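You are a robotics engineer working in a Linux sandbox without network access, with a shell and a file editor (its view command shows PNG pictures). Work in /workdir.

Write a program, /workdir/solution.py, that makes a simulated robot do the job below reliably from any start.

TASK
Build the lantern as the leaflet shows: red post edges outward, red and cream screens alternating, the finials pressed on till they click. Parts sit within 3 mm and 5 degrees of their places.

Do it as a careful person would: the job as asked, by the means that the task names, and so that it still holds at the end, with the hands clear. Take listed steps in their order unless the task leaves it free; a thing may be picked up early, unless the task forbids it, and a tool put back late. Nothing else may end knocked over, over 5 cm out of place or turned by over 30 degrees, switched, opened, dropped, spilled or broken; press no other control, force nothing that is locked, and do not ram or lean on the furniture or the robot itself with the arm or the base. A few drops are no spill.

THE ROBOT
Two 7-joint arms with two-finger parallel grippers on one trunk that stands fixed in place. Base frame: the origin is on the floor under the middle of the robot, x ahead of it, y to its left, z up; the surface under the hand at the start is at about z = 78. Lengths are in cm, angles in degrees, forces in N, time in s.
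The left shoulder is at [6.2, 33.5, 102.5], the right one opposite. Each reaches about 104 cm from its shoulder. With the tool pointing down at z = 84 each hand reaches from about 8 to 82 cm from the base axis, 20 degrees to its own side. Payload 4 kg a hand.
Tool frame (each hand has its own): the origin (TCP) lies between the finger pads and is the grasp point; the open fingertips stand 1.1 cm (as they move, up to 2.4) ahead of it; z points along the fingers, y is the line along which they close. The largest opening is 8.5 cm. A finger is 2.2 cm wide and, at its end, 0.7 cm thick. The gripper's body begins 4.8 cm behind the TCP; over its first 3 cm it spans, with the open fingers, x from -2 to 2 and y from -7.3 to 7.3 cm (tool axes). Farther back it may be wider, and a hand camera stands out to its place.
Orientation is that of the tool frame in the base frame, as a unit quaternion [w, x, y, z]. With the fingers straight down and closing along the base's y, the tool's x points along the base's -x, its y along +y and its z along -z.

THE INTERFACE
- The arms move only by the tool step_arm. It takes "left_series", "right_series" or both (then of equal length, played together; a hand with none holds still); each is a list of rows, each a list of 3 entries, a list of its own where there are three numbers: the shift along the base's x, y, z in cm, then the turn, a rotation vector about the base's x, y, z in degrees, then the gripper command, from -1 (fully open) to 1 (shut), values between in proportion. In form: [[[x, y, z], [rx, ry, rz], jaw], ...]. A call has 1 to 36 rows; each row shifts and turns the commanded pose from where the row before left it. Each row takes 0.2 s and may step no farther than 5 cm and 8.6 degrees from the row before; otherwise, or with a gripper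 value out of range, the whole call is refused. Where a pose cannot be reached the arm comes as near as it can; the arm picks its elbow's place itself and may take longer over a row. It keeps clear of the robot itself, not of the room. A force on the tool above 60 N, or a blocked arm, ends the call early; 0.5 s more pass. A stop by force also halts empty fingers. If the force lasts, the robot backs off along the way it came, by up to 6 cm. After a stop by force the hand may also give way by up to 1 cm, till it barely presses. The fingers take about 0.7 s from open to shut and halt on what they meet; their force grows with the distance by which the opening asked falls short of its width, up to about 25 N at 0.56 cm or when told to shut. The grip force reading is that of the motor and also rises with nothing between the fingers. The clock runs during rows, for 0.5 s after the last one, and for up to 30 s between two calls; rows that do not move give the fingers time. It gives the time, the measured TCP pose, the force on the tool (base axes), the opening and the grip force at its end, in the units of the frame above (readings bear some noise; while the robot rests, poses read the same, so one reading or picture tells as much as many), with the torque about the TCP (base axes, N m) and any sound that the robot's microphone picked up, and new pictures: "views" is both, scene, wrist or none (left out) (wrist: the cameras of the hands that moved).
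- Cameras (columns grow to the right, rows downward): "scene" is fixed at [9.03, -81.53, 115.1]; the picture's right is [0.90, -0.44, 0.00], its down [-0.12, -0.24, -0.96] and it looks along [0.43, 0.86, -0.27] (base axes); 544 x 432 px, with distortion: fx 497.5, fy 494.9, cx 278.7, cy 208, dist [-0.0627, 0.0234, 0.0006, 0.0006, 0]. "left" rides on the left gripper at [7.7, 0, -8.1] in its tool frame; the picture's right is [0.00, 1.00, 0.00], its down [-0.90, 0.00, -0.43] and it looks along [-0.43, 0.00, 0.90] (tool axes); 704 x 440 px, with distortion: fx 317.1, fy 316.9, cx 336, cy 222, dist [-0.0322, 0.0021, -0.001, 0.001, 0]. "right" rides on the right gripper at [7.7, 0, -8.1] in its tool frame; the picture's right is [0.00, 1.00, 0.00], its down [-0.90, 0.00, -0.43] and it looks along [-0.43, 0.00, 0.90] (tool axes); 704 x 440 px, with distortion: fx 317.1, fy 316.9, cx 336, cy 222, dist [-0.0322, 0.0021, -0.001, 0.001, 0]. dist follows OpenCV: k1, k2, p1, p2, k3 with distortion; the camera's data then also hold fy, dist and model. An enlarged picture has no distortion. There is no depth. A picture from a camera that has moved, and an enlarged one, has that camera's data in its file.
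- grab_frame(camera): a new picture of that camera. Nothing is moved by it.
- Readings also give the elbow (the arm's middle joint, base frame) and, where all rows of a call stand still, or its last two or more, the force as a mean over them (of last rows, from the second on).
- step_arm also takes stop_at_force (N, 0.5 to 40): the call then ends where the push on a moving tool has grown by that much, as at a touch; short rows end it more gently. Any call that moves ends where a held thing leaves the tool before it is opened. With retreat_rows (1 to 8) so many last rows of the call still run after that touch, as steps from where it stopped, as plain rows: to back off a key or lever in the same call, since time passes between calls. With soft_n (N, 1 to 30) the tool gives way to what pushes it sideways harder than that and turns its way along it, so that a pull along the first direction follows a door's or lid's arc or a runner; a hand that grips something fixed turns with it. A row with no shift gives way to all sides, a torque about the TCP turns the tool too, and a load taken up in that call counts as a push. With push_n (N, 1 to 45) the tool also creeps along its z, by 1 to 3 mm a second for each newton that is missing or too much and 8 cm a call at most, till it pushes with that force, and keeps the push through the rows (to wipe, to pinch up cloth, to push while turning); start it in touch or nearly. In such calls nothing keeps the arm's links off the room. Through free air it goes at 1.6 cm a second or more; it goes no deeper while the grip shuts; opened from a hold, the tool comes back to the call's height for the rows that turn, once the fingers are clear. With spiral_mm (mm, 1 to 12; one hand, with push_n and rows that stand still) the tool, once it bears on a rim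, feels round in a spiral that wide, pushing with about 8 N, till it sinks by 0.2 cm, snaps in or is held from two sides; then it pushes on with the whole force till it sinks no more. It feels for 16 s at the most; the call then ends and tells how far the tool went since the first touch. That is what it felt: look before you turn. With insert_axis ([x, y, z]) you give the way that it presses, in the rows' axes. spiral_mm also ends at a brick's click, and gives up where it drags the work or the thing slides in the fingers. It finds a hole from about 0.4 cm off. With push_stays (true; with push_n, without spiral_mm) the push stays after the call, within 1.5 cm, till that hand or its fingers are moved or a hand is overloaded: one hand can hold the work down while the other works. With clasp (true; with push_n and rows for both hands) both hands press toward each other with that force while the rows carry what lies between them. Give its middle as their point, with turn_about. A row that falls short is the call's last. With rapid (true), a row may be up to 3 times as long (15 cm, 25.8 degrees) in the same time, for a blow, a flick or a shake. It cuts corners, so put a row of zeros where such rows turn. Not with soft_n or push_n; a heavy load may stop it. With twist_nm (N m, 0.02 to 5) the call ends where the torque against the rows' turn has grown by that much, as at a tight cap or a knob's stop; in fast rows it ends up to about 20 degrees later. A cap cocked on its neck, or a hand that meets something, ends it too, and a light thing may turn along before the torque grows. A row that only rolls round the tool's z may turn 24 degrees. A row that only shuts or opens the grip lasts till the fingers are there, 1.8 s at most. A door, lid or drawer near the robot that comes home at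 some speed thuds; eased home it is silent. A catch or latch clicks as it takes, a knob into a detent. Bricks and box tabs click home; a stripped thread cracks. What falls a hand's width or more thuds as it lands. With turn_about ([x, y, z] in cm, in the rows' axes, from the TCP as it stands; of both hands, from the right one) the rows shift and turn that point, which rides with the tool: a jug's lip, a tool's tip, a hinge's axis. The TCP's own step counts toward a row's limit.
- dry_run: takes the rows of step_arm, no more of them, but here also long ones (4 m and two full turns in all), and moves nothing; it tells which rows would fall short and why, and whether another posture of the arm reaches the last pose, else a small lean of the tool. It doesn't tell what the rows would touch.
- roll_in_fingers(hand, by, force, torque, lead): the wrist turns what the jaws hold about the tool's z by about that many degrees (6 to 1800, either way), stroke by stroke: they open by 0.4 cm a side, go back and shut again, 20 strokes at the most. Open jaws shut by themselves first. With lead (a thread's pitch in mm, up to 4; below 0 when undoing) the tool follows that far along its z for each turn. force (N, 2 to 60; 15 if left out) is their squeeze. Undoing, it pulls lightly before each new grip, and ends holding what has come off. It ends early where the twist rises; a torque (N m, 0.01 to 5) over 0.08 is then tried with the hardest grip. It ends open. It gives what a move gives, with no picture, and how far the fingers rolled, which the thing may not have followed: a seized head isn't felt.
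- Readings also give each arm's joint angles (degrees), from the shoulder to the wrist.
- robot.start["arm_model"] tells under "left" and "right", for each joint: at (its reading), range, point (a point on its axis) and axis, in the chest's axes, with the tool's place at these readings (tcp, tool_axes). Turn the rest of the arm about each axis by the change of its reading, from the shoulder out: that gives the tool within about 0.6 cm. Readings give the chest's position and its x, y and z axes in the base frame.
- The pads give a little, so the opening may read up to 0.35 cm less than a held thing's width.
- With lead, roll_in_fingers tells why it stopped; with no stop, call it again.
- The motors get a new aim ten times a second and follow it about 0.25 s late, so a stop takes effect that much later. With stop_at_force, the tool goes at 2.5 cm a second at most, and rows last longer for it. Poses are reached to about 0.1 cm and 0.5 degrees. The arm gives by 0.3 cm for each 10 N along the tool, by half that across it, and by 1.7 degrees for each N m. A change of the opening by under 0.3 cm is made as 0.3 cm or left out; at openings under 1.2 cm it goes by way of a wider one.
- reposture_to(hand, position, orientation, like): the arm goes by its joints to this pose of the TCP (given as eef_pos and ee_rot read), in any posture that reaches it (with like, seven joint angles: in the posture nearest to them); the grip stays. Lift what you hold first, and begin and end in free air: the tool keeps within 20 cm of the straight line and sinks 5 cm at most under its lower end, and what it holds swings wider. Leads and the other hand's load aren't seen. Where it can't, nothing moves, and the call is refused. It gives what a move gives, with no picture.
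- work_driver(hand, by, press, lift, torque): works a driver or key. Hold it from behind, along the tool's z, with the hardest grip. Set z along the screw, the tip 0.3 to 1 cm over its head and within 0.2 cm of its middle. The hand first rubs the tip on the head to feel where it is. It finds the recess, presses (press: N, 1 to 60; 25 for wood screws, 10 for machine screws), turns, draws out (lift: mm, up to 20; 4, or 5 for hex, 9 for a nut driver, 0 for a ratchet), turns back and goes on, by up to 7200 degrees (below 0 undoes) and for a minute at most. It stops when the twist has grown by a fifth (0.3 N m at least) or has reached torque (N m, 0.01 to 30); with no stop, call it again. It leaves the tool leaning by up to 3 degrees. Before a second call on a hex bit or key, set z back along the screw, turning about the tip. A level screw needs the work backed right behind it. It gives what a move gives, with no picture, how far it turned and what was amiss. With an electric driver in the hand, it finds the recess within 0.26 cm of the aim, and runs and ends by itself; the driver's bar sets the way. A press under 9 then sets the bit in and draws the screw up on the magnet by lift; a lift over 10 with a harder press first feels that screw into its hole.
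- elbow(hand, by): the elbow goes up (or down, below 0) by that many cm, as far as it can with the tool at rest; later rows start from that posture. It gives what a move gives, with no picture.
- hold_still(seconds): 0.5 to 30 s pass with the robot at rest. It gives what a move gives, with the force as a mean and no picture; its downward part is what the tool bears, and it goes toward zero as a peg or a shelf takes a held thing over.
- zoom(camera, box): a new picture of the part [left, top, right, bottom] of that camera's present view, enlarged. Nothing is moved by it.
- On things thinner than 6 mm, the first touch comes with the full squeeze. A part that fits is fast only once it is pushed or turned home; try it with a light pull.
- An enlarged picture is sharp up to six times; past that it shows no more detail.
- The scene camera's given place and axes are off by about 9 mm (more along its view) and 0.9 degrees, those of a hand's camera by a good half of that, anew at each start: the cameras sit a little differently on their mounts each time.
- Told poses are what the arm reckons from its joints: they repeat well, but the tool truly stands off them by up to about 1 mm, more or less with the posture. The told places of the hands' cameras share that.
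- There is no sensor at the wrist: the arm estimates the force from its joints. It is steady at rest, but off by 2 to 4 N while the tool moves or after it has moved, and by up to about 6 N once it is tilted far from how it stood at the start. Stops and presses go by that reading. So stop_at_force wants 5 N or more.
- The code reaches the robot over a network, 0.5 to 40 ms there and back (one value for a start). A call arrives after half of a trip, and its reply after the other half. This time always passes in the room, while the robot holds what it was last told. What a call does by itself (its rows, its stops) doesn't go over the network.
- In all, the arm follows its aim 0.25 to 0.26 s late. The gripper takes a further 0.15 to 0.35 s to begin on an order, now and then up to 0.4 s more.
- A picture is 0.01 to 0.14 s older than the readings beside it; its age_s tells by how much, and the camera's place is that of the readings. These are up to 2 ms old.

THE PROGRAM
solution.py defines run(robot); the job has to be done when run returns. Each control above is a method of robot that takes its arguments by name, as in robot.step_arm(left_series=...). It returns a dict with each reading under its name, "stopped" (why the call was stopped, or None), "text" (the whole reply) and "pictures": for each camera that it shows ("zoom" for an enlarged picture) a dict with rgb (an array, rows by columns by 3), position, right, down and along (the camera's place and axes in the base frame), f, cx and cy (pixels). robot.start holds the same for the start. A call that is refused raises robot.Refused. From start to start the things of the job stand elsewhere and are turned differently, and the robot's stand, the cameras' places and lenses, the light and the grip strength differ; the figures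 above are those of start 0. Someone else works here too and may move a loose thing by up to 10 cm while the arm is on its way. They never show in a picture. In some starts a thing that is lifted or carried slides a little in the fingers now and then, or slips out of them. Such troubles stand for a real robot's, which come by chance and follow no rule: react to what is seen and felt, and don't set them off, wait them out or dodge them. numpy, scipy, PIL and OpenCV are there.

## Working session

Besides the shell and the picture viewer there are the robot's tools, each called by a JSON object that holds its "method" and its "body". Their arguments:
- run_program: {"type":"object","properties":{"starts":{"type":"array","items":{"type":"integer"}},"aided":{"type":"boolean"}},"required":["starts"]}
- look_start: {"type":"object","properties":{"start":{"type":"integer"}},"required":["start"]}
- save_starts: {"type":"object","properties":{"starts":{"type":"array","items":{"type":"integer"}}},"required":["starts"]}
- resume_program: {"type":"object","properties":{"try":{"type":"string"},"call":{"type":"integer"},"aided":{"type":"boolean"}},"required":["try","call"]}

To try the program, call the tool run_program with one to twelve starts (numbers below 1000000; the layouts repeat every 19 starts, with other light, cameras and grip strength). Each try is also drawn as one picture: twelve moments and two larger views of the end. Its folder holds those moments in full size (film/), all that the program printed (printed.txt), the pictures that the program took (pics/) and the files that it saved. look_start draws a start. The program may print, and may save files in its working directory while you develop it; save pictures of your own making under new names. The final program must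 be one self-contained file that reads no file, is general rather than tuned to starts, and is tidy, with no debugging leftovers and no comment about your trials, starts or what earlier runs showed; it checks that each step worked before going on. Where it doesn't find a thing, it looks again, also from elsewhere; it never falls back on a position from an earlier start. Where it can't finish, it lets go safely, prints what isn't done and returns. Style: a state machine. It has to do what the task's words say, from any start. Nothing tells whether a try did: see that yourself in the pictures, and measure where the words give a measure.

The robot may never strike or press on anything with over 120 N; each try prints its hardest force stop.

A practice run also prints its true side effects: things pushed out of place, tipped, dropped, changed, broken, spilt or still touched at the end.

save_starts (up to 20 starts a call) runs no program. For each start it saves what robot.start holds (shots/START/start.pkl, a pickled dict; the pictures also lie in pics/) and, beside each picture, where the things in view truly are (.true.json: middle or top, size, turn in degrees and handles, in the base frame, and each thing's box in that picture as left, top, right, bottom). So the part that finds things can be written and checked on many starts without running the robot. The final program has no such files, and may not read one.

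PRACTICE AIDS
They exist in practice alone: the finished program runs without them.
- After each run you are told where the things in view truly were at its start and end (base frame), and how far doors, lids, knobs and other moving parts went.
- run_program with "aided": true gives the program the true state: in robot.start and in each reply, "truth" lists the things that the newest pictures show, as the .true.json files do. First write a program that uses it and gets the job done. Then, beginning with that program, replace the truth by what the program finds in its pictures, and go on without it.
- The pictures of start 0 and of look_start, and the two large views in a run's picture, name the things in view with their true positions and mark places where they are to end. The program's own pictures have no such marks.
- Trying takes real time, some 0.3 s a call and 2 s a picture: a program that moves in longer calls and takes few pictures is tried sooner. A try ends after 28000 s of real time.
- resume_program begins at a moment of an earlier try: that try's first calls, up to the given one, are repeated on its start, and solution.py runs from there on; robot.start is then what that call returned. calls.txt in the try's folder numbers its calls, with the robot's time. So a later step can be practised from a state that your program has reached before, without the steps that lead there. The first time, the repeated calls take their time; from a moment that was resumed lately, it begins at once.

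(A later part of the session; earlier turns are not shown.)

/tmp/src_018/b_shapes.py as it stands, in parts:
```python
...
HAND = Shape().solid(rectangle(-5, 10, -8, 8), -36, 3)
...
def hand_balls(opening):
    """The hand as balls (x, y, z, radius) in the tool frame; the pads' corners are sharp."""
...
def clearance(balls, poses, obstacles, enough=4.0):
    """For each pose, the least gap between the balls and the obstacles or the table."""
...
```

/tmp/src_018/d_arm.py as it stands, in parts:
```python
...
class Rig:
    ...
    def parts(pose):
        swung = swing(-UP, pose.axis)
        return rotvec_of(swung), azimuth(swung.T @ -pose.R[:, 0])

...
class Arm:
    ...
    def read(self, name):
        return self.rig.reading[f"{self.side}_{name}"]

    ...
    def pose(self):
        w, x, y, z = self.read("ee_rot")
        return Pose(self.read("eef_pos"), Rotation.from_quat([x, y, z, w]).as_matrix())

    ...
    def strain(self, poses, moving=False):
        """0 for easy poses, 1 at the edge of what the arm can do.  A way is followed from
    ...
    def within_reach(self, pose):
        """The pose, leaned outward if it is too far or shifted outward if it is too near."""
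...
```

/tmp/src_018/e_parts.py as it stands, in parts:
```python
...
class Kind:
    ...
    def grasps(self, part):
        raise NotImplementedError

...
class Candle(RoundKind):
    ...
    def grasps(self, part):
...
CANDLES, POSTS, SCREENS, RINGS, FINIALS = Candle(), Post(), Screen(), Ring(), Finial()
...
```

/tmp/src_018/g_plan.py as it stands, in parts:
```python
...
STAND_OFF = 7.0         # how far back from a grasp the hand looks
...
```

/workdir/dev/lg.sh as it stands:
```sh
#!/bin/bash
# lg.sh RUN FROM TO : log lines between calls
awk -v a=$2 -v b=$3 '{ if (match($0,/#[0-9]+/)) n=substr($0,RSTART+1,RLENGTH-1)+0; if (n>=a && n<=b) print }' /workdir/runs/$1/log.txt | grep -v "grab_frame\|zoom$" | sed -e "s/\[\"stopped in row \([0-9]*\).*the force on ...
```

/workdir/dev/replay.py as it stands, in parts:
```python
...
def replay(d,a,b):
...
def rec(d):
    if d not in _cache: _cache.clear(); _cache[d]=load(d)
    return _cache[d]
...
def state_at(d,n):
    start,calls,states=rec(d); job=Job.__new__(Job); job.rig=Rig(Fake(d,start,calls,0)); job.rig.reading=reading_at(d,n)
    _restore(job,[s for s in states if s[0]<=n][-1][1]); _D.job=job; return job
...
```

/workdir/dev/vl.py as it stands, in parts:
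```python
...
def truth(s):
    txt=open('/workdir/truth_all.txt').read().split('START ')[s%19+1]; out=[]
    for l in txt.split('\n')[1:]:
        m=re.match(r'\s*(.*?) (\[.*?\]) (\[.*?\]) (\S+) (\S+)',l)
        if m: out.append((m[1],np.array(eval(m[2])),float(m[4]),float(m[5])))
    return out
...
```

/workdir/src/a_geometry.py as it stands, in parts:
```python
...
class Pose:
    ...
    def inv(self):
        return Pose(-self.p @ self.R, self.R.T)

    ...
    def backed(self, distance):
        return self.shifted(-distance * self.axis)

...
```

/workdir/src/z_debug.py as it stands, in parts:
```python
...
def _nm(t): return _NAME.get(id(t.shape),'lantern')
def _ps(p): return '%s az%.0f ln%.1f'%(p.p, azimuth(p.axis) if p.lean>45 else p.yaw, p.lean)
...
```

```bash
cd /workdir; bash dev/lg.sh 019_start25 45 110 220; cat dev/mont.py; cat dev/vl.py
```

```text
      identify [0.47, 0.83, 0.39, 0.38] FINIAL [27.72 27.72 79.7 ] az-45 ln90.1 ERR[-10.1   -0.24   0.  ] tyaw40.0 ttilt90
      identify [0.82, 0.31, 0.36, 0.28] FINIAL [34.97 23.46 78.8 ] az-0 ln0.1 ERR[-3.73 -3.64  0.34] tyaw40.0 ttilt90
      identify [0.49, 0.88, 0.43, 0.42] FINIAL [37.81 28.07 79.7 ] az-50 ln90.0 ERR[-0.09  0.03  0.  ] tyaw40.0 ttilt90
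      identify [0.5, 0.84, 0.53, 0.5] FINIAL [39.11 22.21 79.69] az-90 ln89.7 ERR[ 0.41 -6.12 -0.  ] tyaw40.0 ttilt90
== NEXT #48 t77 real154  
== CHOOSE #48 t77 real155 candle@0 
== TAKE #48 t77 real155 candle@0 CANDLE [28.89  5.43 78.  ] az-0 ln0.7 ERR[ 0.   -0.13  0.05] tyaw-28.0 ttilt0 tool [28.9   5.48 82.86] fingers [-0.   -0.01 -1.  ] cost 0.0 direct True
  #50 t90 step l 36  [28.93, 5.59, 89.81] F [0.5, 0.9, 1.6] o 5.72 
  #51 t90 step l 1  [28.91, 5.57, 89.81] F [0.7, 0.3, 1.4] o 5.72 
      confirm [0.89] CANDLE [29.05  5.49 78.03] az0 ln0.1 ERR[ 0.14 -0.1   0.08] tyaw-28.0 ttilt0 moved [0.15 0.07 0.02]
  #54 t92 step l 4  [29.0, 5.49, 88.91] F [-0.5, -0.5, 0.6] o 5.72 
  #55 t96 step l 11 f8.0 [29.09, 5.56, 82.92] F [-0.5, 1.3, 0.8] o 5.72 
  #56 t97 step l 3  [29.06, 5.54, 85.49] F [-1.5, 0.1, -1.6] o 5.72 
     INJECT slide 2.54
  #57 t98 step l 1  [29.06, 5.54, 85.5] F [-1.0, 0.5, -0.6] o 3.92 
  #58 t101 step l 6 f25 [29.09, 5.55, 88.57] F [0.2, 1.3, -1.8] o 3.92 
  #59 t102 step l 3  [29.1, 5.56, 91.11] F [-0.1, 0.4, -1.1] o 0.0 ['stopped in row 3 (left hand): the held thing left the tool; the commanded pose is now the measured one']
== RECOVER #59 t102 real175 candle@0 
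== NEXT #59 t102 real175 candle@0 
== CHOOSE #59 t102 real175 candle@0 
  #61 t104 step l 6  [26.54, 5.64, 104.4] F [0.0, 0.2, -1.8] o 0.0 
      identify [0.19, 0.16, 0.15, 0.13] None
      identify [0.12, 0.75, 0.85, 0.24] CANDLE [30.45  3.58 80.09] az-52 ln91.0 ERR[ 0.13 -0.02  0.02] tyaw38.0 ttilt90
== TAKE #64 t104 real182 candle@0 CANDLE [30.45  3.58 80.09] az-52 ln91.0 ERR[ 0.13 -0.02  0.02] tyaw38.0 ttilt90 tool [33.11  0.15 81.02] fingers [-0.32  0.41 -0.86] cost 0.2 direct True
  #66 t110 step l 19  [35.32, -2.74, 87.01] F [0.4, 0.3, 1.6] o 5.53 
      confirm [0.89] CANDLE [30.3   3.58 80.02] az-52 ln88.3 ERR[-0.02 -0.02  0.13] tyaw38.0 ttilt90 moved [-0.15  0.   -0.07]
  #69 t111 step l 4  [34.63, -2.05, 86.4] F [0.6, -1.2, 1.2] o 5.53 
  #70 t115 step l 10 f8.0 [32.95, 0.15, 81.15] F [1.4, -1.0, 1.5] o 5.53 
  #71 t116 step l 1  [32.93, 0.14, 81.14] F [0.9, -0.7, 0.6] o 3.92 
  #72 t118 step l 6 f25 [32.92, 0.16, 84.17] F [0.3, 0.1, -2.6] o 3.92 
== SHIFT #72 t118 real195 candle@0 
  #74 t124 step l 23  [41.53, 22.16, 108.18] F [-2.0, 0.9, -0.9] o 3.92 
  #76 t126 step r 10  [50.19, -6.77, 90.07] F [0.2, -0.2, 0.4] o 0.0 
      refit_base [0.22, 0.3] (False, 'BASE [50.2 -6.8 80.7] az-29 ln0.0 ERR[0.1  0.1  0.05] tyaw-89.0 ttilt0')
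      refit_base [0.86] (True, 'BASE [50.01 -6.88 80.7 ] az-29 ln0.0 ERR[-0.09  0.02  0.05] tyaw-89.0 ttilt0')
      refit_base [0.3, 0.3] (False, 'BASE [50.01 -6.88 80.7 ] az-29 ln0.0 ERR[-0.09  0.02  0.05] tyaw-89.0 ttilt0')
  #80 t128 step r 4  [50.03, -6.88, 84.14] F [0.6, 0.4, 1.7] o 0.0 
  #81 t130 step r 7 f8.0 [49.98, -6.88, 82.01] F [0.3, -0.5, 1.0] o 0.0 
  #82 t133 step r 12 f30 [48.57, -5.27, 82.42] F [6.0, -7.1, 5.9] o 0.0 
  #83 t134 step r 2  [49.13, -5.8, 82.4] F [1.1, 0.8, 1.0] o 0.0 
  #84 t136 step r 5  [49.13, -5.85, 92.43] F [0.0, -0.6, 0.5] o 0.0 
      spot_base [0.33, 0.31] (False, 'BASE [49.13 -5.8  80.7 ] az-29 ln0.0 ERR[-0.17  0.3   0.05] tyaw-90.0 ttilt0')
      refit_base [0.22, 0.33] (False, 'BASE [49.13 -5.8  80.7 ] az-29 ln0.0 ERR[-0.17  0.3   0.05] tyaw-90.0 ttilt0')
      refit_base [0.89] (True, 'BASE [49.14 -6.03 80.7 ] az-30 ln0.0 ERR[-0.16  0.07  0.05] tyaw-90.0 ttilt0')
      refit_base [0.3, 0.33] (False, 'BASE [49.14 -6.03 80.7 ] az-30 ln0.0 ERR[-0.16  0.07  0.05] tyaw-90.0 ttilt0')
== CARRY #86 t136 real229 candle@0 
  #88 t141 step r 10  [41.9, -33.11, 108.3] F [2.0, 1.6, 0.3] o 8.48 
  #90 t149 step l 36  [49.66, -5.17, 89.01] F [-1.6, -1.3, 0.1] o 3.92 
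== ALIGN #90 t149 real241 candle@0 
      see_load [0.44] ('CANDLE [49.11 -6.1  84.63] az60 ln0.2 ERR[0.01 0.21 0.88] tyaw-93.0 ttilt0', 'slid', ([-0.02,  0.02,  0.09]), ([0.03, 0.  , 0.35]))
      refit_base [0.87] (True, 'BASE [49.34 -6.03 80.7 ] az-30 ln0.0 ERR[0.04 0.07 0.05] tyaw-90.0 ttilt0')
     TRUE SLIDE 0.00
== INSERT #94 t149 real247 candle@0 
  #95 t150 step l 2  [49.9, -5.11, 89.08] F [-2.5, -1.6, -0.8] o 3.92 
  #96 t153 step l 8 f8.0 [49.89, -5.18, 85.84] F [-2.0, -1.9, 0.1] o 3.92 
      lower [] h 2.26 foot [ 0.   -0.08]
  #97 t156 step l 12 f6.0 [49.85, -5.13, 84.44] F [-2.2, -0.3, 4.4] o 3.92 
      lower [] h 0.86 foot [-0.04 -0.03]
  #98 t157 step l 4 f30 [49.84, -5.16, 86.04] F [-1.9, -0.9, -3.6] o 3.92 
      withdraw [] MISS 1 sunk -0.62 askew False
== CARRY #98 t157 real255 candle@0 
  #100 t158 step l 3  [49.85, -5.08, 89.1] F [-2.1, -1.4, -1.5] o 3.92 
== ALIGN #100 t158 real256 candle@0 
      see_load [0.4] ('CANDLE [49.33 -5.86 85.35] az60 ln0.2 ERR[0.03 0.36 1.5 ] tyaw-93.0 ttilt0', 'slid', ([ 0.46,  0.07, -0.35]), ([ 0.04, -0.  ,  0.42]))
      refit_base [0.85] (True, 'BASE [49.32 -6.03 80.7 ] az-30 ln0.0 ERR[0.02 0.07 0.05] tyaw-90.0 ttilt0')
     TRUE SLIDE 0.00
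== INSERT #103 t158 real260 candle@0 
  #104 t160 step l 2  [49.81, -5.27, 88.42] F [-1.7, -0.4, 0.3] o 3.92 
  #105 t162 step l 8 f8.0 [49.88, -5.32, 85.97] F [-1.8, -1.4, 2.1] o 3.92 STOP8
      lower [] h 3.02 foot [ 0.02 -0.05]
  #106 t166 step l 17 f6.0 [49.84, -5.17, 84.49] F [-2.3, 0.0, 1.6] o 3.92 STOP14
      lower [] h 1.54 foot [-0.01  0.11]
  #107 t167 step l 3 f30 [49.82, -5.19, 85.37] F [-1.1, 0.5, -2.7] o 3.92 
      withdraw [] MISS 2 sunk -0.58 askew False
== CARRY #107 t167 real269 candle@0 
  #109 t168 step l 3  [49.82, -5.32, 88.47] F [-2.1, -1.5, -1.4] o 3.92 
== ALIGN #109 t168 real270 candle@0 
import sys
from PIL import Image, ImageDraw
import numpy as np
def mont(files,out,cols=2,w=704,gamma=0.7):
    ims=[]
    for f in files:
        im=Image.open(f).convert('RGB')
        if im.size[0]!=w: im=im.resize((w,int(im.size[1]*w/im.size[0])))
        im=Image.fromarray((255*(np.array(im)/255.)**gamma).astype('uint8'))
        ImageDraw.Draw(im).text((3,3),f.split('/')[-1][:-4],fill=(0,255,255)); ims.append(im)
    h=max(i.size[1] for i in ims)
    M=Image.new('RGB',(w*cols,h*((len(ims)+cols-1)//cols)))
    for i,im in enumerate(ims): M.paste(im,((i%cols)*w,(i//cols)*h))
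    M.save(out)
if __name__=='__main__':
    a=sys.argv[1:]
    d=a[3]
    mont([(d+'/'+n+('' if n.endswith('.png') else '.png')) if d!='-' else n for n in a[4:]],a[0],int(a[1]),int(a[2]))
# offline helpers
import sys,glob,pickle,json,re,numpy as np
from PIL import Image,ImageDraw
for f in sorted(glob.glob('/workdir/src/[a-y]_*.py')): exec(compile(open(f).read(),f,'exec'))
np.set_printoptions(precision=3,suppress=True,linewidth=170)
def qpose(r,h):
    q=r[h+'_ee_rot']; return Pose(r[h+'_eef_pos'],Rotation.from_quat([q[1],q[2],q[3],q[0]]).as_matrix())
def lv(d,n,h=None,mount=None):
    p=pickle.load(open('/workdir/runs/%s/%s.pkl'%(d,n),'rb')); r=p['r']
    if h is None: h=min(('left','right'),key=lambda k:norm(np.array(r[k+'_eef_pos'])-p['position']))
    v=View(p,qpose(r,h),r[h+'_opening'],vec(7.7,0,-8.1),mount or Pose()); v.r=r; return v
def draw(v,things,others=(),k=1,crop=None,gamma=.7):
    im=(255*(v.rgb/255)**gamma).astype('uint8'); im=cv2.resize(im,None,fx=k,fy=k,interpolation=cv2.INTER_CUBIC)
    for t in things:
        tr=Trace(t,v,[o for o in others if o is not t],0)
        if len(tr.points):
            off,trust=tr.nearest(max(1,.04*tr.scale))
            for p,o,w in zip(tr.pixels,off,trust):
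                good=abs(o)<1.3*max(1,.04*tr.scale) and w>.4
                cv2.circle(im,tuple(np.rint(((p+.5)*k-.5)*16).astype(int).tolist()),14,(0,255,255) if good else (255,0,255),-1,cv2.LINE_AA,4)
    if crop is not None:
        c,w,h=crop; u=(v.project(np.array(c))*k).astype(int); x0=int(np.clip(u[0]-w//2,0,max(0,im.shape[1]-w))); y0=int(np.clip(u[1]-h//2,0,max(0,im.shape[0]-h))); im=im[y0:y0+h,x0:x0+w]
    return im
def sheet(ims,cols=2,out='/tmp/a.png',labels=None):
    h=max(i.shape[0] for i in ims); w=max(i.shape[1] for i in ims)
    M=np.zeros((h*((len(ims)+cols-1)//cols),w*cols,3),'uint8')
    for i,im in enumerate(ims):
        im=np.ascontiguousarray(im)
        if labels: cv2.putText(im,str(labels[i]),(3,14),0,.45,(0,255,0),1,cv2.LINE_AA)
        M[(i//cols)*h:(i//cols)*h+im.shape[0],(i%cols)*w:(i%cols)*w+im.shape[1]]=im
    Image.fromarray(M).save(out)
def truth(s):
    txt=open('/workdir/truth_all.txt').read().split('START ')[s%19+1]; out=[]
    for l in txt.split('\n')[1:]:
        m=re.match(r'\s*(.*?) (\[.*?\]) (\[.*?\]) (\S+) (\S+)',l)
        if m: out.append((m[1],np.array(eval(m[2])),float(m[4]),float(m[5])))
    return out
STARTS=[0,1,2,3,4,5,6,7,9,10,11,13]
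def edge_resid(thing,views,others=()):
    """mean outward (right of edge direction seen from local +z) residual per straight edge, cm"""
    out={}
    E=np.array(thing.shape.edges)
    for tr in traces_of(thing,views,others,.3):
        off,w=tr.nearest(max(1.2,.1*tr.scale)); loc=thing.pose.inv()@tr.points
        for p,o,ww,rate in zip(loc,off,w,tr.rates):
            if ww<.5: continue
            d=E[:,1]-E[:,0]; t=np.clip(((p-E[:,0])*d).sum(1)/(d*d).sum(1),0,1); dist=norm(E[:,0]+t[:,None]*d-p); k=dist.argmin()
            if dist[k]>1e-3: continue
            n=unit(np.cross(d[k],UP))
            if norm(n)<.5: n=vec(0,1,0)
            g=rate@(thing.pose.R@n)
            if abs(g)>.4*tr.scale: out.setdefault(k,[]).append(o/g)
    return out
```

```bash
cd /workdir; rm -f /tmp/a.png; python3 dev/mont.py /tmp/a.png 2 704 runs/019_start22/pics 049_left 050_zoom 057_left 058_zoom
```

```text
(no output)
```

View /tmp/a.png

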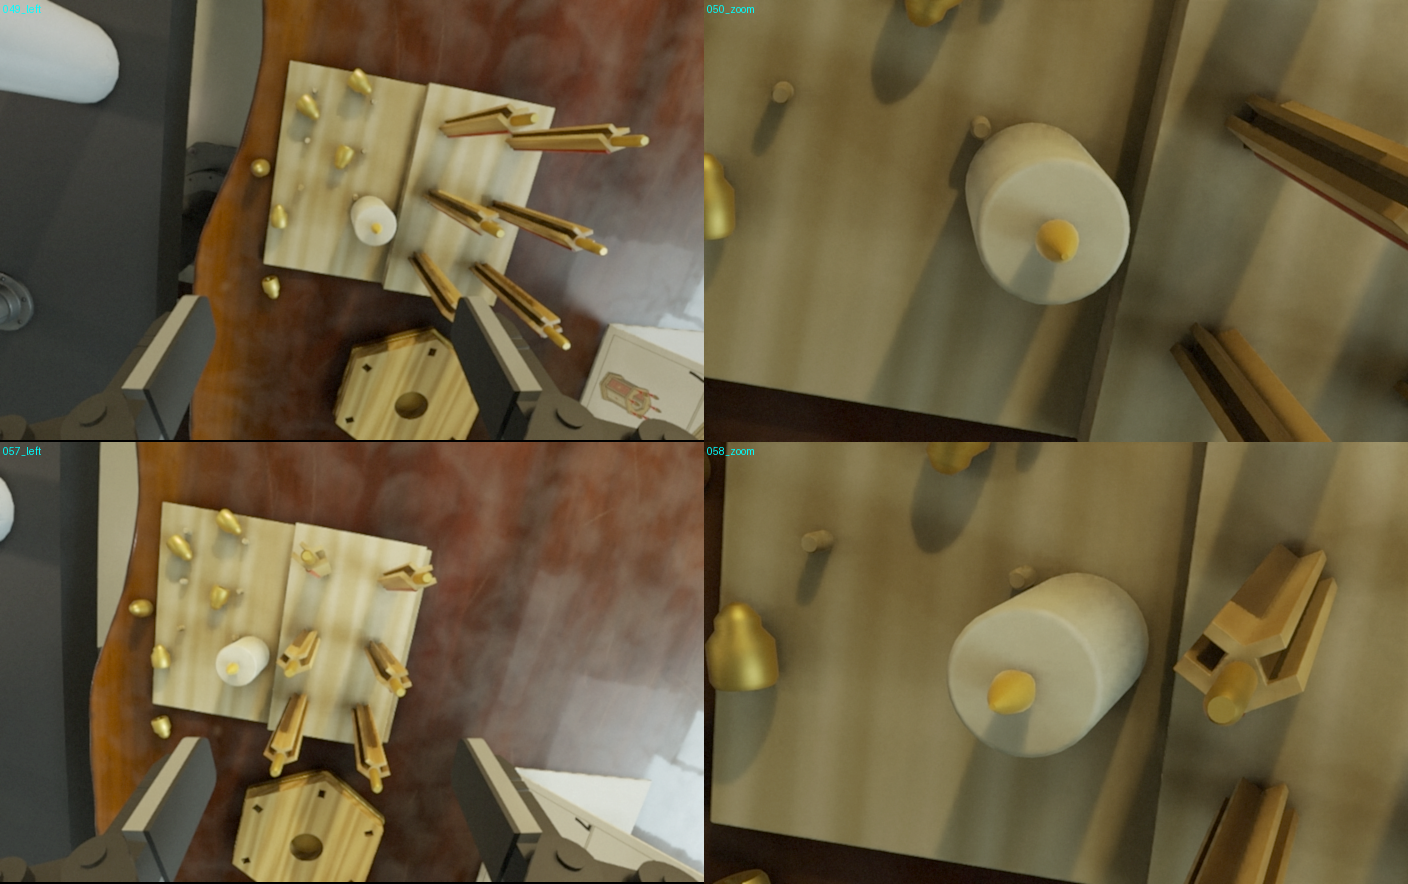

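```bash
cd /workdir; cat > /tmp/t1.py <<'E'
import sys; sys.argv=['x']
exec(open('dev/replay.py').read())
for d in ['019_start22','019_start20','019_start24','019_start16','019_start23']:
    start,calls,_=rec(d); last={}; k=0; out=[]
    for n in sorted(calls):
        nm,a,r=calls[n]
        if nm=='grab_frame': last[a['camera']]=cv2.imdecode(np.frombuffer(r['pictures'][a['camera']]['rgb'],'uint8'),1)
        if nm=='zoom':
            z=cv2.imdecode(np.frombuffer(r['pictures']['zoom']['rgb'],'uint8'),1); l,t,rr,b=a['box']; w=last[a['camera']][t:b,l:rr]
            out.append(np.r_[n,a['camera']=='left',w.reshape(-1,3).mean(0),z.reshape(-1,3).mean(0)/w.reshape(-1,3).mean(0)])
    out=np.array(out); print(d); print(out[:6].round(2)); print(np.percentile(out[:,5:],[0,10,50,90,100],axis=0).round(2).T)
E
python3 /tmp/t1.py
```

```text
019_start22
[[ 42.     1.   117.48 105.05  63.59   0.62   0.59   0.52]
 [ 43.     1.   108.43  91.5   58.96   0.62   0.59   0.53]
 [ 44.     1.    92.1   97.36  93.21   0.72   0.74   0.72]
 [ 45.     1.    92.16  78.16  49.47   0.58   0.56   0.51]
 [ 49.     1.   141.82 126.23  74.99   0.56   0.53   0.47]
 [ 50.     1.   126.41 106.87  67.95   0.55   0.53   0.46]]
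[[0.43 0.49 0.57 0.65 0.76]
 [0.41 0.47 0.55 0.65 0.77]
 [0.35 0.43 0.5  0.6  0.75]]
019_start20
[[ 42.     1.    81.37  86.07  81.68   0.72   0.74   0.73]
 [ 43.     1.    89.56  72.97  43.63   0.73   0.71   0.66]
 [ 44.     1.   137.96 122.38  69.77   0.67   0.64   0.56]
 [ 45.     1.   130.57 113.01  66.77   0.74   0.7    0.62]
 [ 46.     1.   126.88 107.34  60.5    0.76   0.73   0.66]
 [ 47.     1.   145.14 130.35  76.94   0.75   0.72   0.65]]
[[0.55 0.59 0.68 0.75 0.85]
 [0.53 0.56 0.65 0.73 0.83]
 [0.47 0.5  0.59 0.69 0.77]]
019_start24
[[ 44.     1.   100.    79.15  42.99   0.83   0.82   0.79]
 [ 45.     1.    62.1   47.61  25.84   0.83   0.81   0.78]
 [ 46.     1.   142.45 121.73  67.01   0.85   0.84   0.79]
 [ 47.     1.   143.18 122.43  65.79   0.87   0.85   0.81]
 [ 48.     1.   108.55  84.31  43.82   0.84   0.83   0.78]
 [ 49.     1.   115.35  92.02  49.47   0.83   0.81   0.77]]
[[0.67 0.8  0.87 0.99 1.1 ]
 [0.66 0.78 0.85 0.97 1.06]
 [0.61 0.74 0.83 0.94 1.09]]
019_start16
[[ 42.     1.    96.89  79.86  46.76   0.77   0.76   0.71]
 [ 43.     1.   133.93 114.73  64.93   0.65   0.62   0.56]
 [ 44.     1.   110.14  89.14  45.95   0.69   0.67   0.62]
 [ 45.     1.   134.89 117.14  63.45   0.66   0.64   0.58]
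 [ 46.     1.   133.78 117.19  64.63   0.78   0.76   0.71]
 [ 47.     1.    65.75  50.63  28.09   0.7    0.68   0.63]]
[[0.65 0.7  0.78 0.9  1.09]
 [0.62 0.68 0.77 0.88 1.09]
 [0.56 0.64 0.73 0.86 1.13]]
019_start23
[[ 42.     1.    59.94  47.64  27.5    0.93   0.92   0.91]
 [ 43.     1.   115.32  99.74  55.3    0.96   0.95   0.93]
 [ 44.     1.   128.99 113.06  65.     1.     0.99   0.95]
 [ 45.     1.    86.74  63.17  31.76   0.85   0.84   0.8 ]
 [ 46.     1.    62.56  42.85  20.32   0.89   0.89   0.87]
 [ 47.     1.    87.82  65.76  31.38   0.93   0.92   0.89]]
[[0.74 0.8  0.88 0.97 1.06]
 [0.73 0.78 0.88 0.95 1.07]
 [0.69 0.75 0.85 0.95 1.09]]
```

```bash
cd /workdir; bash dev/lg.sh 019_start17 100 141 200 | grep -v "^  #.*step\|refit_base\|== CARRY\|== INSERT"; echo ......;  bash dev/lg.sh 019_start17 222 256 200
```

```text
== ALIGN #104 t144 real267 post@0 
      see_load [0.6] ('POST [ 54.07 -10.21  86.52] az-27 ln0.2 ERR[0.16 0.04 0.07] tyaw-26.0 ttilt0', 'slid', ([ 0.25,  0.08, -0.  ]), ([ 0.06, -0.  ,  0.14]))
     TRUE SLIDE 0.00
      lower [] h 2.27 foot [0.   0.01]
      lower [] h 1.53 foot [0.   0.02]
      withdraw [] MISS 1 sunk 0.03 askew False
== ALIGN #113 t154 real284 post@0 
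      see_load [0.58] ('POST [ 54.01 -10.75  86.5 ] az-27 ln0.3 ERR[0.06 0.03 0.05] tyaw-26.0 ttilt0', 'slid', ([0.19, 0.07, 0.01]), ([ 0.02, -0.  ,  0.08]))
     TRUE SLIDE 0.00
      lower [] h 2.26 foot [ 0.04 -0.05]
      lower [] h 1.50 foot [0.   0.04]
      withdraw [] MISS 2 sunk 0.02 askew False
== ALIGN #122 t164 real300 post@0 
      see_load [0.59] ('POST [ 53.99 -10.58  86.54] az-27 ln0.4 ERR[ 0.11  0.07 -0.01] tyaw-27.0 ttilt0', 'slid', ([0.21, 0.08, 0.02]), ([ 0.04, -0.  ,  0.14]))
     TRUE SLIDE 0.00
      lower [] h 2.26 foot [-0.08  0.02]
      lower [] h 1.52 foot [-0.05  0.  ]
      withdraw [] MISS 3 sunk 0.04 askew False
== ALIGN #131 t173 real313 post@0 
      see_load [0.59] ('POST [ 54.08 -10.7   86.38] az-27 ln0.4 ERR[ 0.13 -0.01 -0.07] tyaw-26.0 ttilt0', 'slid', ([0.14, 0.08, 0.08]), ([-0.01, -0.  ,  0.08]))
     TRUE SLIDE 0.00
      lower [] h 2.29 foot [ 0.05 -0.14]
      lower [] h 1.46 foot [ 0.02 -0.11]
      withdraw [] MISS 4 sunk 0.05 askew False
== ALIGN #140 t184 real328 post@0 
......
      refit_base [0.63] (True, 'BASE [46.63 -6.91 80.7 ] az-27 ln0.0 ERR[-0.17 -0.01  0.05] tyaw93.0 ttilt0')
  #223 t295 step l 1  [40.14, -11.17, 91.64] F [-0.8, -0.4, 2.4] o 3.28 
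  #224 t296 step l 4  [40.13, -11.15, 98.65] F [-0.7, -0.8, -0.2] o 3.28 
== CHECK #224 t296 real503 post@-120 
      is_seated [0.74] ('post', True_)
== NEXT #225 t296 real504 post@-120 
== CHOOSE #225 t296 real504 post@120 
== TAKE #225 t296 real504 post@120 POST [54.98 19.88 80.52] az-90 ln0.1 ERR[-0.03 -0.08  0.07] tyaw-90.0 ttilt0 tool [54.96 20.02 91.34] fingers [ 0. -0. -1.] cost 0.0 direct True
  #227 t300 step l 13  [54.97, 20.05, 98.29] F [-0.4, 0.2, 1.8] o 3.28 
      confirm [0.78, 0.45] POST [54.98 19.9  80.53] az-91 ln0.2 ERR[-0.04 -0.07  0.08] tyaw-90.0 ttilt0 moved [-0.    0.01  0.01]
  #230 t301 step l 4  [54.95, 20.03, 97.38] F [-0.5, -0.8, 3.0] o 3.28 
  #231 t305 step l 11 f8.0 [54.96, 20.05, 91.31] F [0.1, -0.2, 0.8] o 3.28 
  #232 t306 step l 1  [54.96, 20.05, 91.33] F [0.4, -0.1, 1.0] o 1.72 
  #233 t308 step l 5 f25 [54.93, 20.05, 93.91] F [-1.3, -0.8, -0.9] o 1.72 
== CARRY #233 t308 real519 post@120 
  #235 t315 step l 32  [46.27, 0.92, 97.3] F [-1.8, -0.2, 1.6] o 1.72 
== ALIGN #235 t315 real527 post@120 
      see_load [0.52] ('POST [45.71  1.07 86.5 ] az92 ln0.2 ERR[-0.51  0.04  1.95] tyaw93.0 ttilt0', 'slid', ([ 0.59,  0.04, -0.01]), ([ 0.1, -0. ,  0.3]))
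      refit_base [0.72] (True, 'BASE [46.78 -6.78 80.7 ] az-27 ln0.0 ERR[-0.02  0.12  0.05] tyaw93.0 ttilt0')
     TRUE SLIDE 0.00
== INSERT #238 t315 real530 post@120 
  #239 t317 step l 2  [47.05, 1.08, 97.35] F [0.6, -1.2, 1.7] o 1.72 
  #240 t319 step l 8 f8.0 [46.97, 1.08, 94.94] F [-1.9, -1.2, 3.1] o 1.72 STOP5
      lower [] h 3.44 foot [-0.04  0.01]
  #241 t320 step l 19 f6.0 [46.96, 1.06, 94.94] F [-1.8, -1.1, 2.8] o 1.72 STOP4
      lower [] h 3.44 foot [-0.03 -0.01]
  #242 t322 step l 19 f8.0 [46.96, 1.03, 94.94] F [-2.4, -1.3, 1.2] o 1.72 STOP5
      lower [] h 3.44 foot [-0.05 -0.04]
  #243 t323 step l 3 f30 [47.01, 1.02, 95.41] F [-3.4, -1.0, 2.0] o 1.72 
      withdraw [] MISS 1 sunk 0.00 askew True
== CARRY #243 t323 real542 post@120 
  #245 t326 step l 9  [47.09, 1.08, 97.28] F [-0.8, 0.6, 0.1] o 1.72 
== ALIGN #245 t326 real545 post@120 
      see_load [0.59] ('POST [46.96  1.34 86.48] az93 ln0.3 ERR[-0.04  0.08  1.93] tyaw93.0 ttilt0', 'slid', ([ 0.14,  0.09, -0.01]), ([-0.2 ,  0.  ,  0.07]))
      refit_base [0.73] (True, 'BASE [46.77 -6.79 80.7 ] az-27 ln0.0 ERR[-0.03  0.11  0.05] tyaw93.0 ttilt0')
     TRUE SLIDE 0.00
== INSERT #248 t326 real549 post@120 
  #249 t327 step l 2  [46.52, 1.01, 97.29] F [-1.3, -0.9, 1.1] o 1.72 
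  #250 t329 step l 8 f8.0 [46.5, 0.97, 94.92] F [0.8, -1.2, 1.6] o 1.72 STOP6
      lower [] h 3.42 foot [-0.03 -0.03]
  #251 t331 step l 19 f6.0 [46.6, 0.98, 94.94] F [0.3, -1.2, 2.5] o 1.72 STOP3
      lower [] h 3.44 foot [ 0.07 -0.02]
  #252 t332 step l 19 f8.0 [46.59, 0.96, 94.94] F [-1.0, -1.0, 1.8] o 1.72 STOP5
      lower [] h 3.44 foot [ 0.08 -0.04]
  #253 t333 step l 3 f30 [46.56, 0.96, 95.36] F [-2.9, -1.6, 0.0] o 1.72 
      withdraw [] MISS 2 sunk 0.00 askew True
== CARRY #253 t333 real560 post@120 
  #255 t336 step l 9  [46.53, 1.04, 97.28] F [0.0, -2.9, 0.6] o 1.72 
== ALIGN #255 t336 real562 post@120 
```

```bash
cd /workdir; grep -n "identify.*FINIAL\|== TAKE.*finial\|confirm.*\(FINIAL\|None\)\|== RELAY" runs/019_start12/log.txt | cut -c1-230; echo; grep -n "identify.*FINIAL\|== TAKE.*finial\|confirm.*\(FINIAL\|None\)\|== RELAY" runs/019_start23/log.txt | cut -c1-230; python3 - <<'E'
exec(open('/workdir/dev/vl.py').read())
for s in (12,23): print([(t[1].tolist(),t[2],t[3]) for t in truth(s) if 'finial' in t[0]])
E
```

```text
47:      identify [0.43, 0.82, 0.46, 0.39] FINIAL [43.02 34.76 79.7 ] az168 ln90.0 ERR[7.31 2.71 0.  ] tyaw169.0 ttilt90
49:      identify [0.51, 0.78, 0.44, 0.46] FINIAL [34.06 30.99 79.69] az80 ln89.7 ERR[-0.21 -0.09 -0.  ] tyaw169.0 ttilt90
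51:      identify [0.62, 0.86, 0.47, 0.51] FINIAL [42.91 19.37 79.7 ] az-68 ln89.9 ERR[  8.88 -14.08   0.  ] tyaw169.0 ttilt90
53:      identify [0.53, 0.86, 0.39, 0.47] FINIAL [43.3 26.2 79.7] az66 ln89.9 ERR[ 9.3  -4.97 -0.  ] tyaw169.0 ttilt90
55:      identify [0.45, 0.74, 0.4, 0.4] FINIAL [37.93 28.32 79.7 ] az57 ln90.1 ERR[ 4.1  -2.94 -0.  ] tyaw169.0 ttilt90
57:      identify [0.64, 0.91, 0.47, 0.55] FINIAL [37.29 10.5  78.9 ] az94 ln90.1 ERR[  2.71 -20.57  -0.8 ] tyaw169.0 ttilt90
588:== TAKE #370 t571 real869 finial@-60 FINIAL [37.29 10.5  78.9 ] az94 ln90.1 ERR[  2.71 -20.57  -0.8 ] tyaw169.0 ttilt90 tool [37.15 12.8  80.79] fingers [ 0.03 -0.5  -0.87] cost 0.3 direct True
592:      confirm [0.92] FINIAL [37.13 10.37 78.93] az93 ln90.3 ERR[  2.56 -20.69  -0.78] tyaw169.0 ttilt90 moved [-0.16 -0.13  0.03]
621:== TAKE #389 t595 real947 finial@-120 FINIAL [34.06 30.99 79.69] az80 ln89.7 ERR[-0.21 -0.09 -0.  ] tyaw169.0 ttilt90 tool [34.43 32.96 81.59] fingers [-0.09 -0.49 -0.87] cost 0.0 direct False
625:      confirm [0.83] FINIAL [34.38 31.17 79.69] az80 ln89.8 ERR[ 0.1   0.08 -0.  ] tyaw169.0 ttilt90 moved [0.32 0.18 0.  ]
630:== TAKE #393 t604 real969 finial@-120 FINIAL [43.02 34.76 79.7 ] az168 ln90.0 ERR[7.31 2.71 0.  ] tyaw169.0 ttilt90 tool [42.29 34.92 81.36] fingers [ 0. -0. -1.] cost 1.2 direct False
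634:      confirm [0.74] FINIAL [43.34 34.66 79.71] az169 ln90.0 ERR[7.62 2.6  0.01] tyaw169.0 ttilt90 moved [ 0.32 -0.1   0.01]
639:== RELAY #401 t618 real982 finial@-120 
647:== TAKE #407 t634 real1002 finial@-120 FINIAL [39.87 15.94 79.7 ] az45 ln90.0 ERR[  6.24 -15.49   0.  ] tyaw169.0 ttilt90 tool [41.5  17.57 81.59] fingers [-0.35 -0.35 -0.87] cost 0.3 direct True
651:      confirm [0.88] FINIAL [39.8  16.03 79.71] az46 ln90.1 ERR[  6.15 -15.38   0.01] tyaw169.0 ttilt90 moved [-0.07  0.09  0.01]
687:== TAKE #433 t668 real1059 finial@0 FINIAL [37.93 28.32 79.7 ] az57 ln90.1 ERR[ 4.1  -2.94 -0.  ] tyaw169.0 ttilt90 tool [39.12 29.03 81.57] fingers [-0.29  0.19 -0.94] cost 2.5 direct False
691:      confirm [0.75] FINIAL [37.99 28.5  79.71] az57 ln90.1 ERR[ 4.15 -2.76  0.01] tyaw169.0 ttilt90 moved [0.06 0.18 0.01]
696:== RELAY #441 t683 real1074 finial@0 
703:== TAKE #446 t691 real1089 finial@0 FINIAL [36.26 25.2  79.7 ] az45 ln90.0 ERR[ 2.64 -6.23  0.  ] tyaw169.0 ttilt90 tool [37.89 26.83 81.59] fingers [-0.35 -0.35 -0.87] cost 0.3 direct True
707:      confirm [0.88] FINIAL [36.23 25.1  79.71] az46 ln90.1 ERR[ 2.6  -6.32  0.01] tyaw169.0 ttilt90 moved [-0.03 -0.1   0.01]
736:== TAKE #465 t716 real1129 finial@180 FINIAL [34.38 31.17 79.69] az80 ln89.8 ERR[ 0.1   0.08 -0.  ] tyaw169.0 ttilt90 tool [35.21 32.27 81.57] fingers [-0.34  0.06 -0.94] cost 2.5 direct False
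740:      confirm [0.84] FINIAL [34.15 31.17 79.71] az80 ln89.9 ERR[-0.13  0.08  0.01] tyaw169.0 ttilt90 moved [-0.23 -0.    0.01]
745:== RELAY #473 t730 real1143 finial@180 
752:== TAKE #478 t739 real1158 finial@180 FINIAL [36.26 25.2  79.7 ] az45 ln90.0 ERR[-0.16  0.07  0.  ] tyaw135.0 ttilt90 tool [37.89 26.83 81.59] fingers [-0.35 -0.35 -0.87] cost 0.3 direct True
756:      confirm [0.88] FINIAL [36.17 25.12 79.72] az46 ln90.1 ERR[-0.27  0.    0.01] tyaw135.0 ttilt90 moved [-0.09 -0.08  0.02]
785:== TAKE #497 t768 real1199 finial@60 FINIAL [42.91 19.37 79.7 ] az-68 ln89.9 ERR[  7.38  23.42 -15.4 ] tyaw162.0 ttilt0 tool [42.91 18.03 81.34] fingers [ 0. -0. -1.] cost 2.5 direct False
789:      confirm [0.19] None
797:      identify [0.39, 0.79, 0.41, 0.41] FINIAL [42.47 22.68 79.7 ] az-59 ln90.1 ERR[  7.1   26.82 -15.4 ] tyaw162.0 ttilt0
798:== TAKE #505 t776 real1212 finial@60 FINIAL [42.47 22.68 79.7 ] az-59 ln90.1 ERR[  7.1   26.82 -15.4 ] tyaw162.0 ttilt0 tool [42.67 21.36 81.34] fingers [-0.  0. -1.] cost 2.5 direct False
802:      confirm [0.74] FINIAL [42.42 22.68 79.7 ] az-59 ln90.1 ERR[  7.06  26.82 -15.4 ] tyaw162.0 ttilt0 moved [-0.04  0.    0.  ]
807:== RELAY #513 t788 real1223 finial@60 
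814:== TAKE #518 t798 real1238 finial@60 FINIAL [39.58 16.65 79.7 ] az0 ln90.0 ERR[  4.81  21.85 -15.4 ] tyaw162.0 ttilt0 tool [41.89 16.65 81.59] fingers [-0.5   0.   -0.87] cost 0.3 direct True
818:      confirm [0.82] FINIAL [39.56 16.82 79.7 ] az1 ln89.9 ERR[  4.8   22.03 -15.4 ] tyaw162.0 ttilt0 moved [-0.02  0.17  0.  ]
854:      identify [0.59, 0.84, 0.52, 0.51] FINIAL [43.25 26.33 79.7 ] az66 ln89.9 ERR[  7.75  32.66 -15.4 ] tyaw162.0 ttilt0
861:      identify [0.57, 0.83, 0.51, 0.5] FINIAL [43.25 26.32 79.7 ] az66 ln89.9 ERR[  7.75  32.65 -15.4 ] tyaw162.0 ttilt0
868:      identify [0.6, 0.83, 0.48, 0.47] FINIAL [43.25 26.32 79.7 ] az66 ln89.9 ERR[  7.75  32.65 -15.4 ] tyaw162.0 ttilt0
875:      identify [0.59, 0.84, 0.5, 0.46] FINIAL [43.26 26.32 79.7 ] az66 ln89.9 ERR[  7.76  32.65 -15.4 ] tyaw162.0 ttilt0
882:      identify [0.59, 0.84, 0.5, 0.46] FINIAL [43.25 26.32 79.7 ] az66 ln89.9 ERR[  7.75  32.65 -15.4 ] tyaw162.0 ttilt0
889:      identify [0.58, 0.84, 0.52, 0.52] FINIAL [43.26 26.32 79.7 ] az66 ln89.9 ERR[  7.76  32.65 -15.4 ] tyaw162.0 ttilt0

46:      identify [0.4, 0.84, 0.46, 0.43] FINIAL [36.9  17.86 79.7 ] az144 ln90.1 ERR[  1.5  -17.12  -0.  ] tyaw109.0 ttilt90
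48:      identify [0.46, 0.8, 0.33, 0.39] FINIAL [37.72 28.73 79.7 ] az126 ln90.1 ERR[ 2.6  -5.97 -0.  ] tyaw109.0 ttilt90
50:      identify [0.62, 0.87, 0.45, 0.47] FINIAL [35.  34.5 79.7] az110 ln90.0 ERR[ 0.18 -0.04 -0.  ] tyaw109.0 ttilt90
52:      identify [0.45, 0.94, 0.55, 0.48] FINIAL [31.12 10.78 78.9 ] az7 ln90.1 ERR[ -2.05 -24.77  -0.8 ] tyaw109.0 ttilt90
54:      identify [0.59, 0.86, 0.47, 0.45] FINIAL [30.42 17.02 79.7 ] az40 ln90.0 ERR[ -3.03 -17.89  -0.  ] tyaw109.0 ttilt90
56:      identify [0.57, 0.87, 0.48, 0.39] FINIAL [44.3  32.88 79.7 ] az-134 ln90.0 ERR[ 9.05 -3.71 -0.  ] tyaw109.0 ttilt90
693:== TAKE #428 t626 real963 finial@-60 FINIAL [30.42 17.02 79.7 ] az40 ln90.0 ERR[ -3.23 -17.99  -0.  ] tyaw21.0 ttilt90 tool [32.2  18.5  81.59] fingers [-0.39 -0.32 -0.87] cost 0.3 direct True
697:      confirm [0.06] None
705:      identify [0.53, 0.9, 0.5, 0.5] FINIAL [27.75 17.98 78.9 ] az77 ln90.0 ERR[ -6.56 -16.61  -0.8 ] tyaw21.0 ttilt90
706:== TAKE #436 t631 real978 finial@-60 FINIAL [31.12 10.78 78.9 ] az7 ln90.1 ERR[ -2.25 -24.87  -0.8 ] tyaw21.0 ttilt90 tool [33.04 11.   80.79] fingers [-0.34 -0.04 -0.94] cost 0.7 direct True
710:      confirm [0.81] FINIAL [30.99 10.75 78.92] az7 ln90.4 ERR[ -2.38 -24.91  -0.79] tyaw21.0 ttilt90 moved [-0.13 -0.04  0.02]
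739:== TAKE #455 t659 real1015 finial@0 FINIAL [27.75 17.98 78.9 ] az77 ln90.0 ERR[ -6.56 -16.61  -0.8 ] tyaw21.0 ttilt90 tool [28.37 20.56 80.71] fingers [-0.15 -0.63 -0.77] cost 0.7 direct True
743:      confirm [0.91] FINIAL [27.73 17.92 78.9 ] az76 ln89.9 ERR[ -6.57 -16.68  -0.79] tyaw21.0 ttilt90 moved [-0.02 -0.06  0.  ]
772:== TAKE #474 t689 real1057 finial@-120 FINIAL [35.  34.5 79.7] az110 ln90.0 ERR[-0.02 -0.14 -0.  ] tyaw21.0 ttilt90 tool [34.45 36.03 81.59] fingers [ 0.12 -0.32 -0.94] cost 0.4 direct False
776:      confirm [0.85] FINIAL [35.07 34.76 79.69] az110 ln89.8 ERR[ 0.04  0.12 -0.  ] tyaw21.0 ttilt90 moved [ 0.07  0.26 -0.01]
781:== RELAY #482 t704 real1072 finial@-120 
788:== TAKE #487 t714 real1086 finial@-120 FINIAL [39.84 16.05 79.7 ] az45 ln90.0 ERR[0.01 0.02 0.  ] tyaw-44.0 ttilt90 tool [41.47 17.68 81.59] fingers [-0.35 -0.35 -0.87] cost 0.3 direct True
792:      confirm [0.92] FINIAL [39.75 15.9  79.72] az46 ln90.0 ERR[-0.08 -0.12  0.01] tyaw-44.0 ttilt90 moved [-0.09 -0.15  0.02]
831:== TAKE #513 t746 real1132 finial@60 FINIAL [36.9  17.86 79.7 ] az144 ln90.1 ERR[ -8.2   28.18 -15.4 ] tyaw97.0 ttilt0 tool [36.29 18.3  81.36] fingers [ 0. -0. -1.] cost 1.2 direct False
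835:      confirm [0.86] FINIAL [36.86 17.66 79.7 ] az144 ln90.1 ERR[ -8.24  27.99 -15.4 ] tyaw97.0 ttilt0 moved [-0.05 -0.2   0.  ]
840:== RELAY #521 t760 real1145 finial@60 
847:== TAKE #526 t772 real1161 finial@60 FINIAL [45.69 41.03 78.9 ] az-90 ln90.0 ERR[  1.59  49.39 -16.2 ] tyaw97.0 ttilt0 tool [45.69 38.72 80.79] fingers [ 0.    0.5  -0.87] cost 0.3 direct True
851:      confirm [0.83] FINIAL [45.7  41.05 78.92] az-90 ln90.3 ERR[  1.59  49.41 -16.19] tyaw97.0 ttilt0 moved [0.01 0.02 0.02]
880:== TAKE #545 t796 real1195 finial@180 FINIAL [37.72 28.73 79.7 ] az126 ln90.1 ERR[ -7.1   39.33 -15.4 ] tyaw97.0 ttilt0 tool [37.28 29.34 81.36] fingers [ 0. -0. -1.] cost 1.2 direct False
884:      confirm [0.85] FINIAL [37.91 28.83 79.71] az126 ln90.1 ERR[ -6.91  39.43 -15.4 ] tyaw97.0 ttilt0 moved [0.19 0.1  0.01]
889:== RELAY #553 t812 real1208 finial@180 
896:== TAKE #558 t826 real1224 finial@180 FINIAL [45.69 41.03 78.9 ] az-90 ln90.0 ERR[  1.59  49.39 -16.2 ] tyaw97.0 ttilt0 tool [45.69 38.72 80.79] fingers [ 0.    0.5  -0.87] cost 0.3 direct True
900:      confirm [0.86] FINIAL [45.69 41.07 78.92] az-90 ln90.3 ERR[  1.59  49.44 -16.19] tyaw97.0 ttilt0 moved [0.01 0.05 0.02]
936:      identify [0.5, 0.85, 0.48, 0.46] FINIAL [44.46 32.91 79.7 ] az-133 ln90.0 ERR[ -0.49  41.61 -15.4 ] tyaw97.0 ttilt0
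943:      identify [0.52, 0.84, 0.46, 0.42] FINIAL [44.45 32.9  79.7 ] az-133 ln90.0 ERR[ -0.5   41.61 -15.4 ] tyaw97.0 ttilt0
950:      identify [0.5, 0.84, 0.44, 0.43] FINIAL [44.45 32.9  79.7 ] az-133 ln90.0 ERR[ -0.5   41.61 -15.4 ] tyaw97.0 ttilt0
957:      identify [0.56, 0.84, 0.46, 0.47] FINIAL [44.45 32.9  79.7 ] az-133 ln90.0 ERR[ -0.49  41.61 -15.4 ] tyaw97.0 ttilt0
964:      identify [0.53, 0.85, 0.44, 0.43] FINIAL [44.45 32.9  79.7 ] az-133 ln90.0 ERR[ -0.5   41.61 -15.4 ] tyaw97.0 ttilt0
971:      identify [0.52, 0.85, 0.43, 0.48] FINIAL [44.45 32.9  79.7 ] az-133 ln90.0 ERR[ -0.5   41.61 -15.4 ] tyaw97.0 ttilt0
[([34.5, 32.3, 79.7], 169.0, 90.0)]
[([34.4, 35.7, 79.7], 109.0, 90.0)]
```

```bash
cd /workdir; grep -n "== TAKE.*FINIAL \[4[345]" runs/01[0-5]_start4/log.txt runs/01[0-5]_start12/log.txt | cut -c1-250; cat > /tmp/t2.py <<'E'
import sys; sys.argv=['x']
exec(open('dev/replay.py').read())
for d,n in (('019_start12',537),('019_start23',577)):
    job=state_at(d,n); b=job.bench; arm=job.arms['left']
    start,calls,states=rec(d); job=state_at(d,[s[0] for s in states if s[0]<n][-1]); b=job.bench; arm=job.arms['left']
    print(d,[_ps(p.pose) for p in b.parts(FINIALS)], b.trays['left'].pose.p)
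    for part in b.parts(FINIALS):
        print(b.trays['left'].pose.inv()@part.middle)
        obstacles=[t for t in job.obstacles(arm) if t.shape is not HAND and t is not part]
        rows=[]
        for g in FINIALS.grasps(part):
            pick=part.pose@g.tool; closing=np.vstack([hand_balls(g.gap),hand_balls(g.width)])
            way = [pick] + [arm.within_reach(pick.backed(back)) for back in (1.2, FINIALS.gate, STAND_OFF)]
            cl=[min(clearance(closing,[pick],[o])[0],clearance(hand_balls(g.gap),way,[o]).min()) for o in obstacles]
            rows.append((min(cl),_nm(obstacles[np.argmin(cl)]),g.width,pick.axis,arm.strain([pick])[0],clearance(hand_balls(g.gap),way,[part]).min()))
        for r in sorted(rows,key=lambda r:-r[0])[:6]: print('   ',r)
E
python3 /tmp/t2.py
```

```text
runs/015_start12/log.txt:600:== TAKE #375 t582 real811 finial@-120 FINIAL [43.03 34.74 79.7 ] az168 ln90.0 ERR[7.32 2.7  0.  ] tyaw169.0 ttilt90 tool [42.3  34.9  81.36] fingers [ 0. -0. -1.] cost 1.2 direct False
019_start12 ['[43.3 26.2 79.7] az66 ln89.9'] [51.48 25.07 78.  ]
[-7.67  2.31  1.7 ]
    (np.float64(-0.35387385443507213), 'POST_TRAY', 2.45, array([ 0.,  0., -1.]), np.float64(0.5675947120665804), np.float64(0.5399999999999977))
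    (np.float64(-0.35387385443507213), 'POST_TRAY', 2.45, array([ 0.,  0., -1.]), np.float64(0.5216558415267485), np.float64(0.5399999999999977))
    (np.float64(-0.3568420968217083), 'POST_TRAY', 2.45, array([-0.31,  0.14, -0.94]), np.float64(0.6585185542565889), np.float64(0.5399999999999977))
    (np.float64(-0.3568420968217083), 'POST_TRAY', 2.45, array([-0.31,  0.14, -0.94]), np.float64(0.0), np.float64(0.5399999999999977))
    (np.float64(-0.4540975132088363), 'POST_TRAY', 2.45, array([ 0.31, -0.14, -0.94]), np.float64(1.5060445010632904), np.float64(0.5399999999999977))
    (np.float64(-0.4540975132088363), 'POST_TRAY', 2.45, array([ 0.31, -0.14, -0.94]), np.float64(1.5060445010632904), np.float64(0.5399999999999977))
019_start23 ['[44.3  32.88 79.7 ] az-134 ln90.0'] [51.6  24.99 78.  ]
[-8.17  6.97  1.7 ]
    (np.float64(-0.21571786114014913), 'POST_TRAY', 1.78, array([ 0.44,  0.47, -0.77]), np.float64(0.5564311804395998), np.float64(0.44735875318228924))
    (np.float64(-0.21571786114014913), 'POST_TRAY', 1.78, array([ 0.44,  0.47, -0.77]), np.float64(0.6556657004794533), np.float64(0.44735875318228924))
    (np.float64(-0.2328564036632912), 'POST_TRAY', 2.45, array([ 0.42, -0.4 , -0.82]), np.float64(0.8299177713075878), np.float64(0.39889844576022737))
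    (np.float64(-0.2328564036632912), 'POST_TRAY', 2.45, array([ 0.42, -0.4 , -0.82]), np.float64(0.8299177713075878), np.float64(0.39889844576022737))
    (np.float64(-0.34101069177387444), 'POST_TRAY', 1.78, array([ 0.44,  0.47, -0.77]), np.float64(0.548130338243405), np.float64(0.447358753182291))
    (np.float64(-0.34101069177387444), 'POST_TRAY', 1.78, array([ 0.44,  0.47, -0.77]), np.float64(0.6541796498013241), np.float64(0.447358753182291))
```

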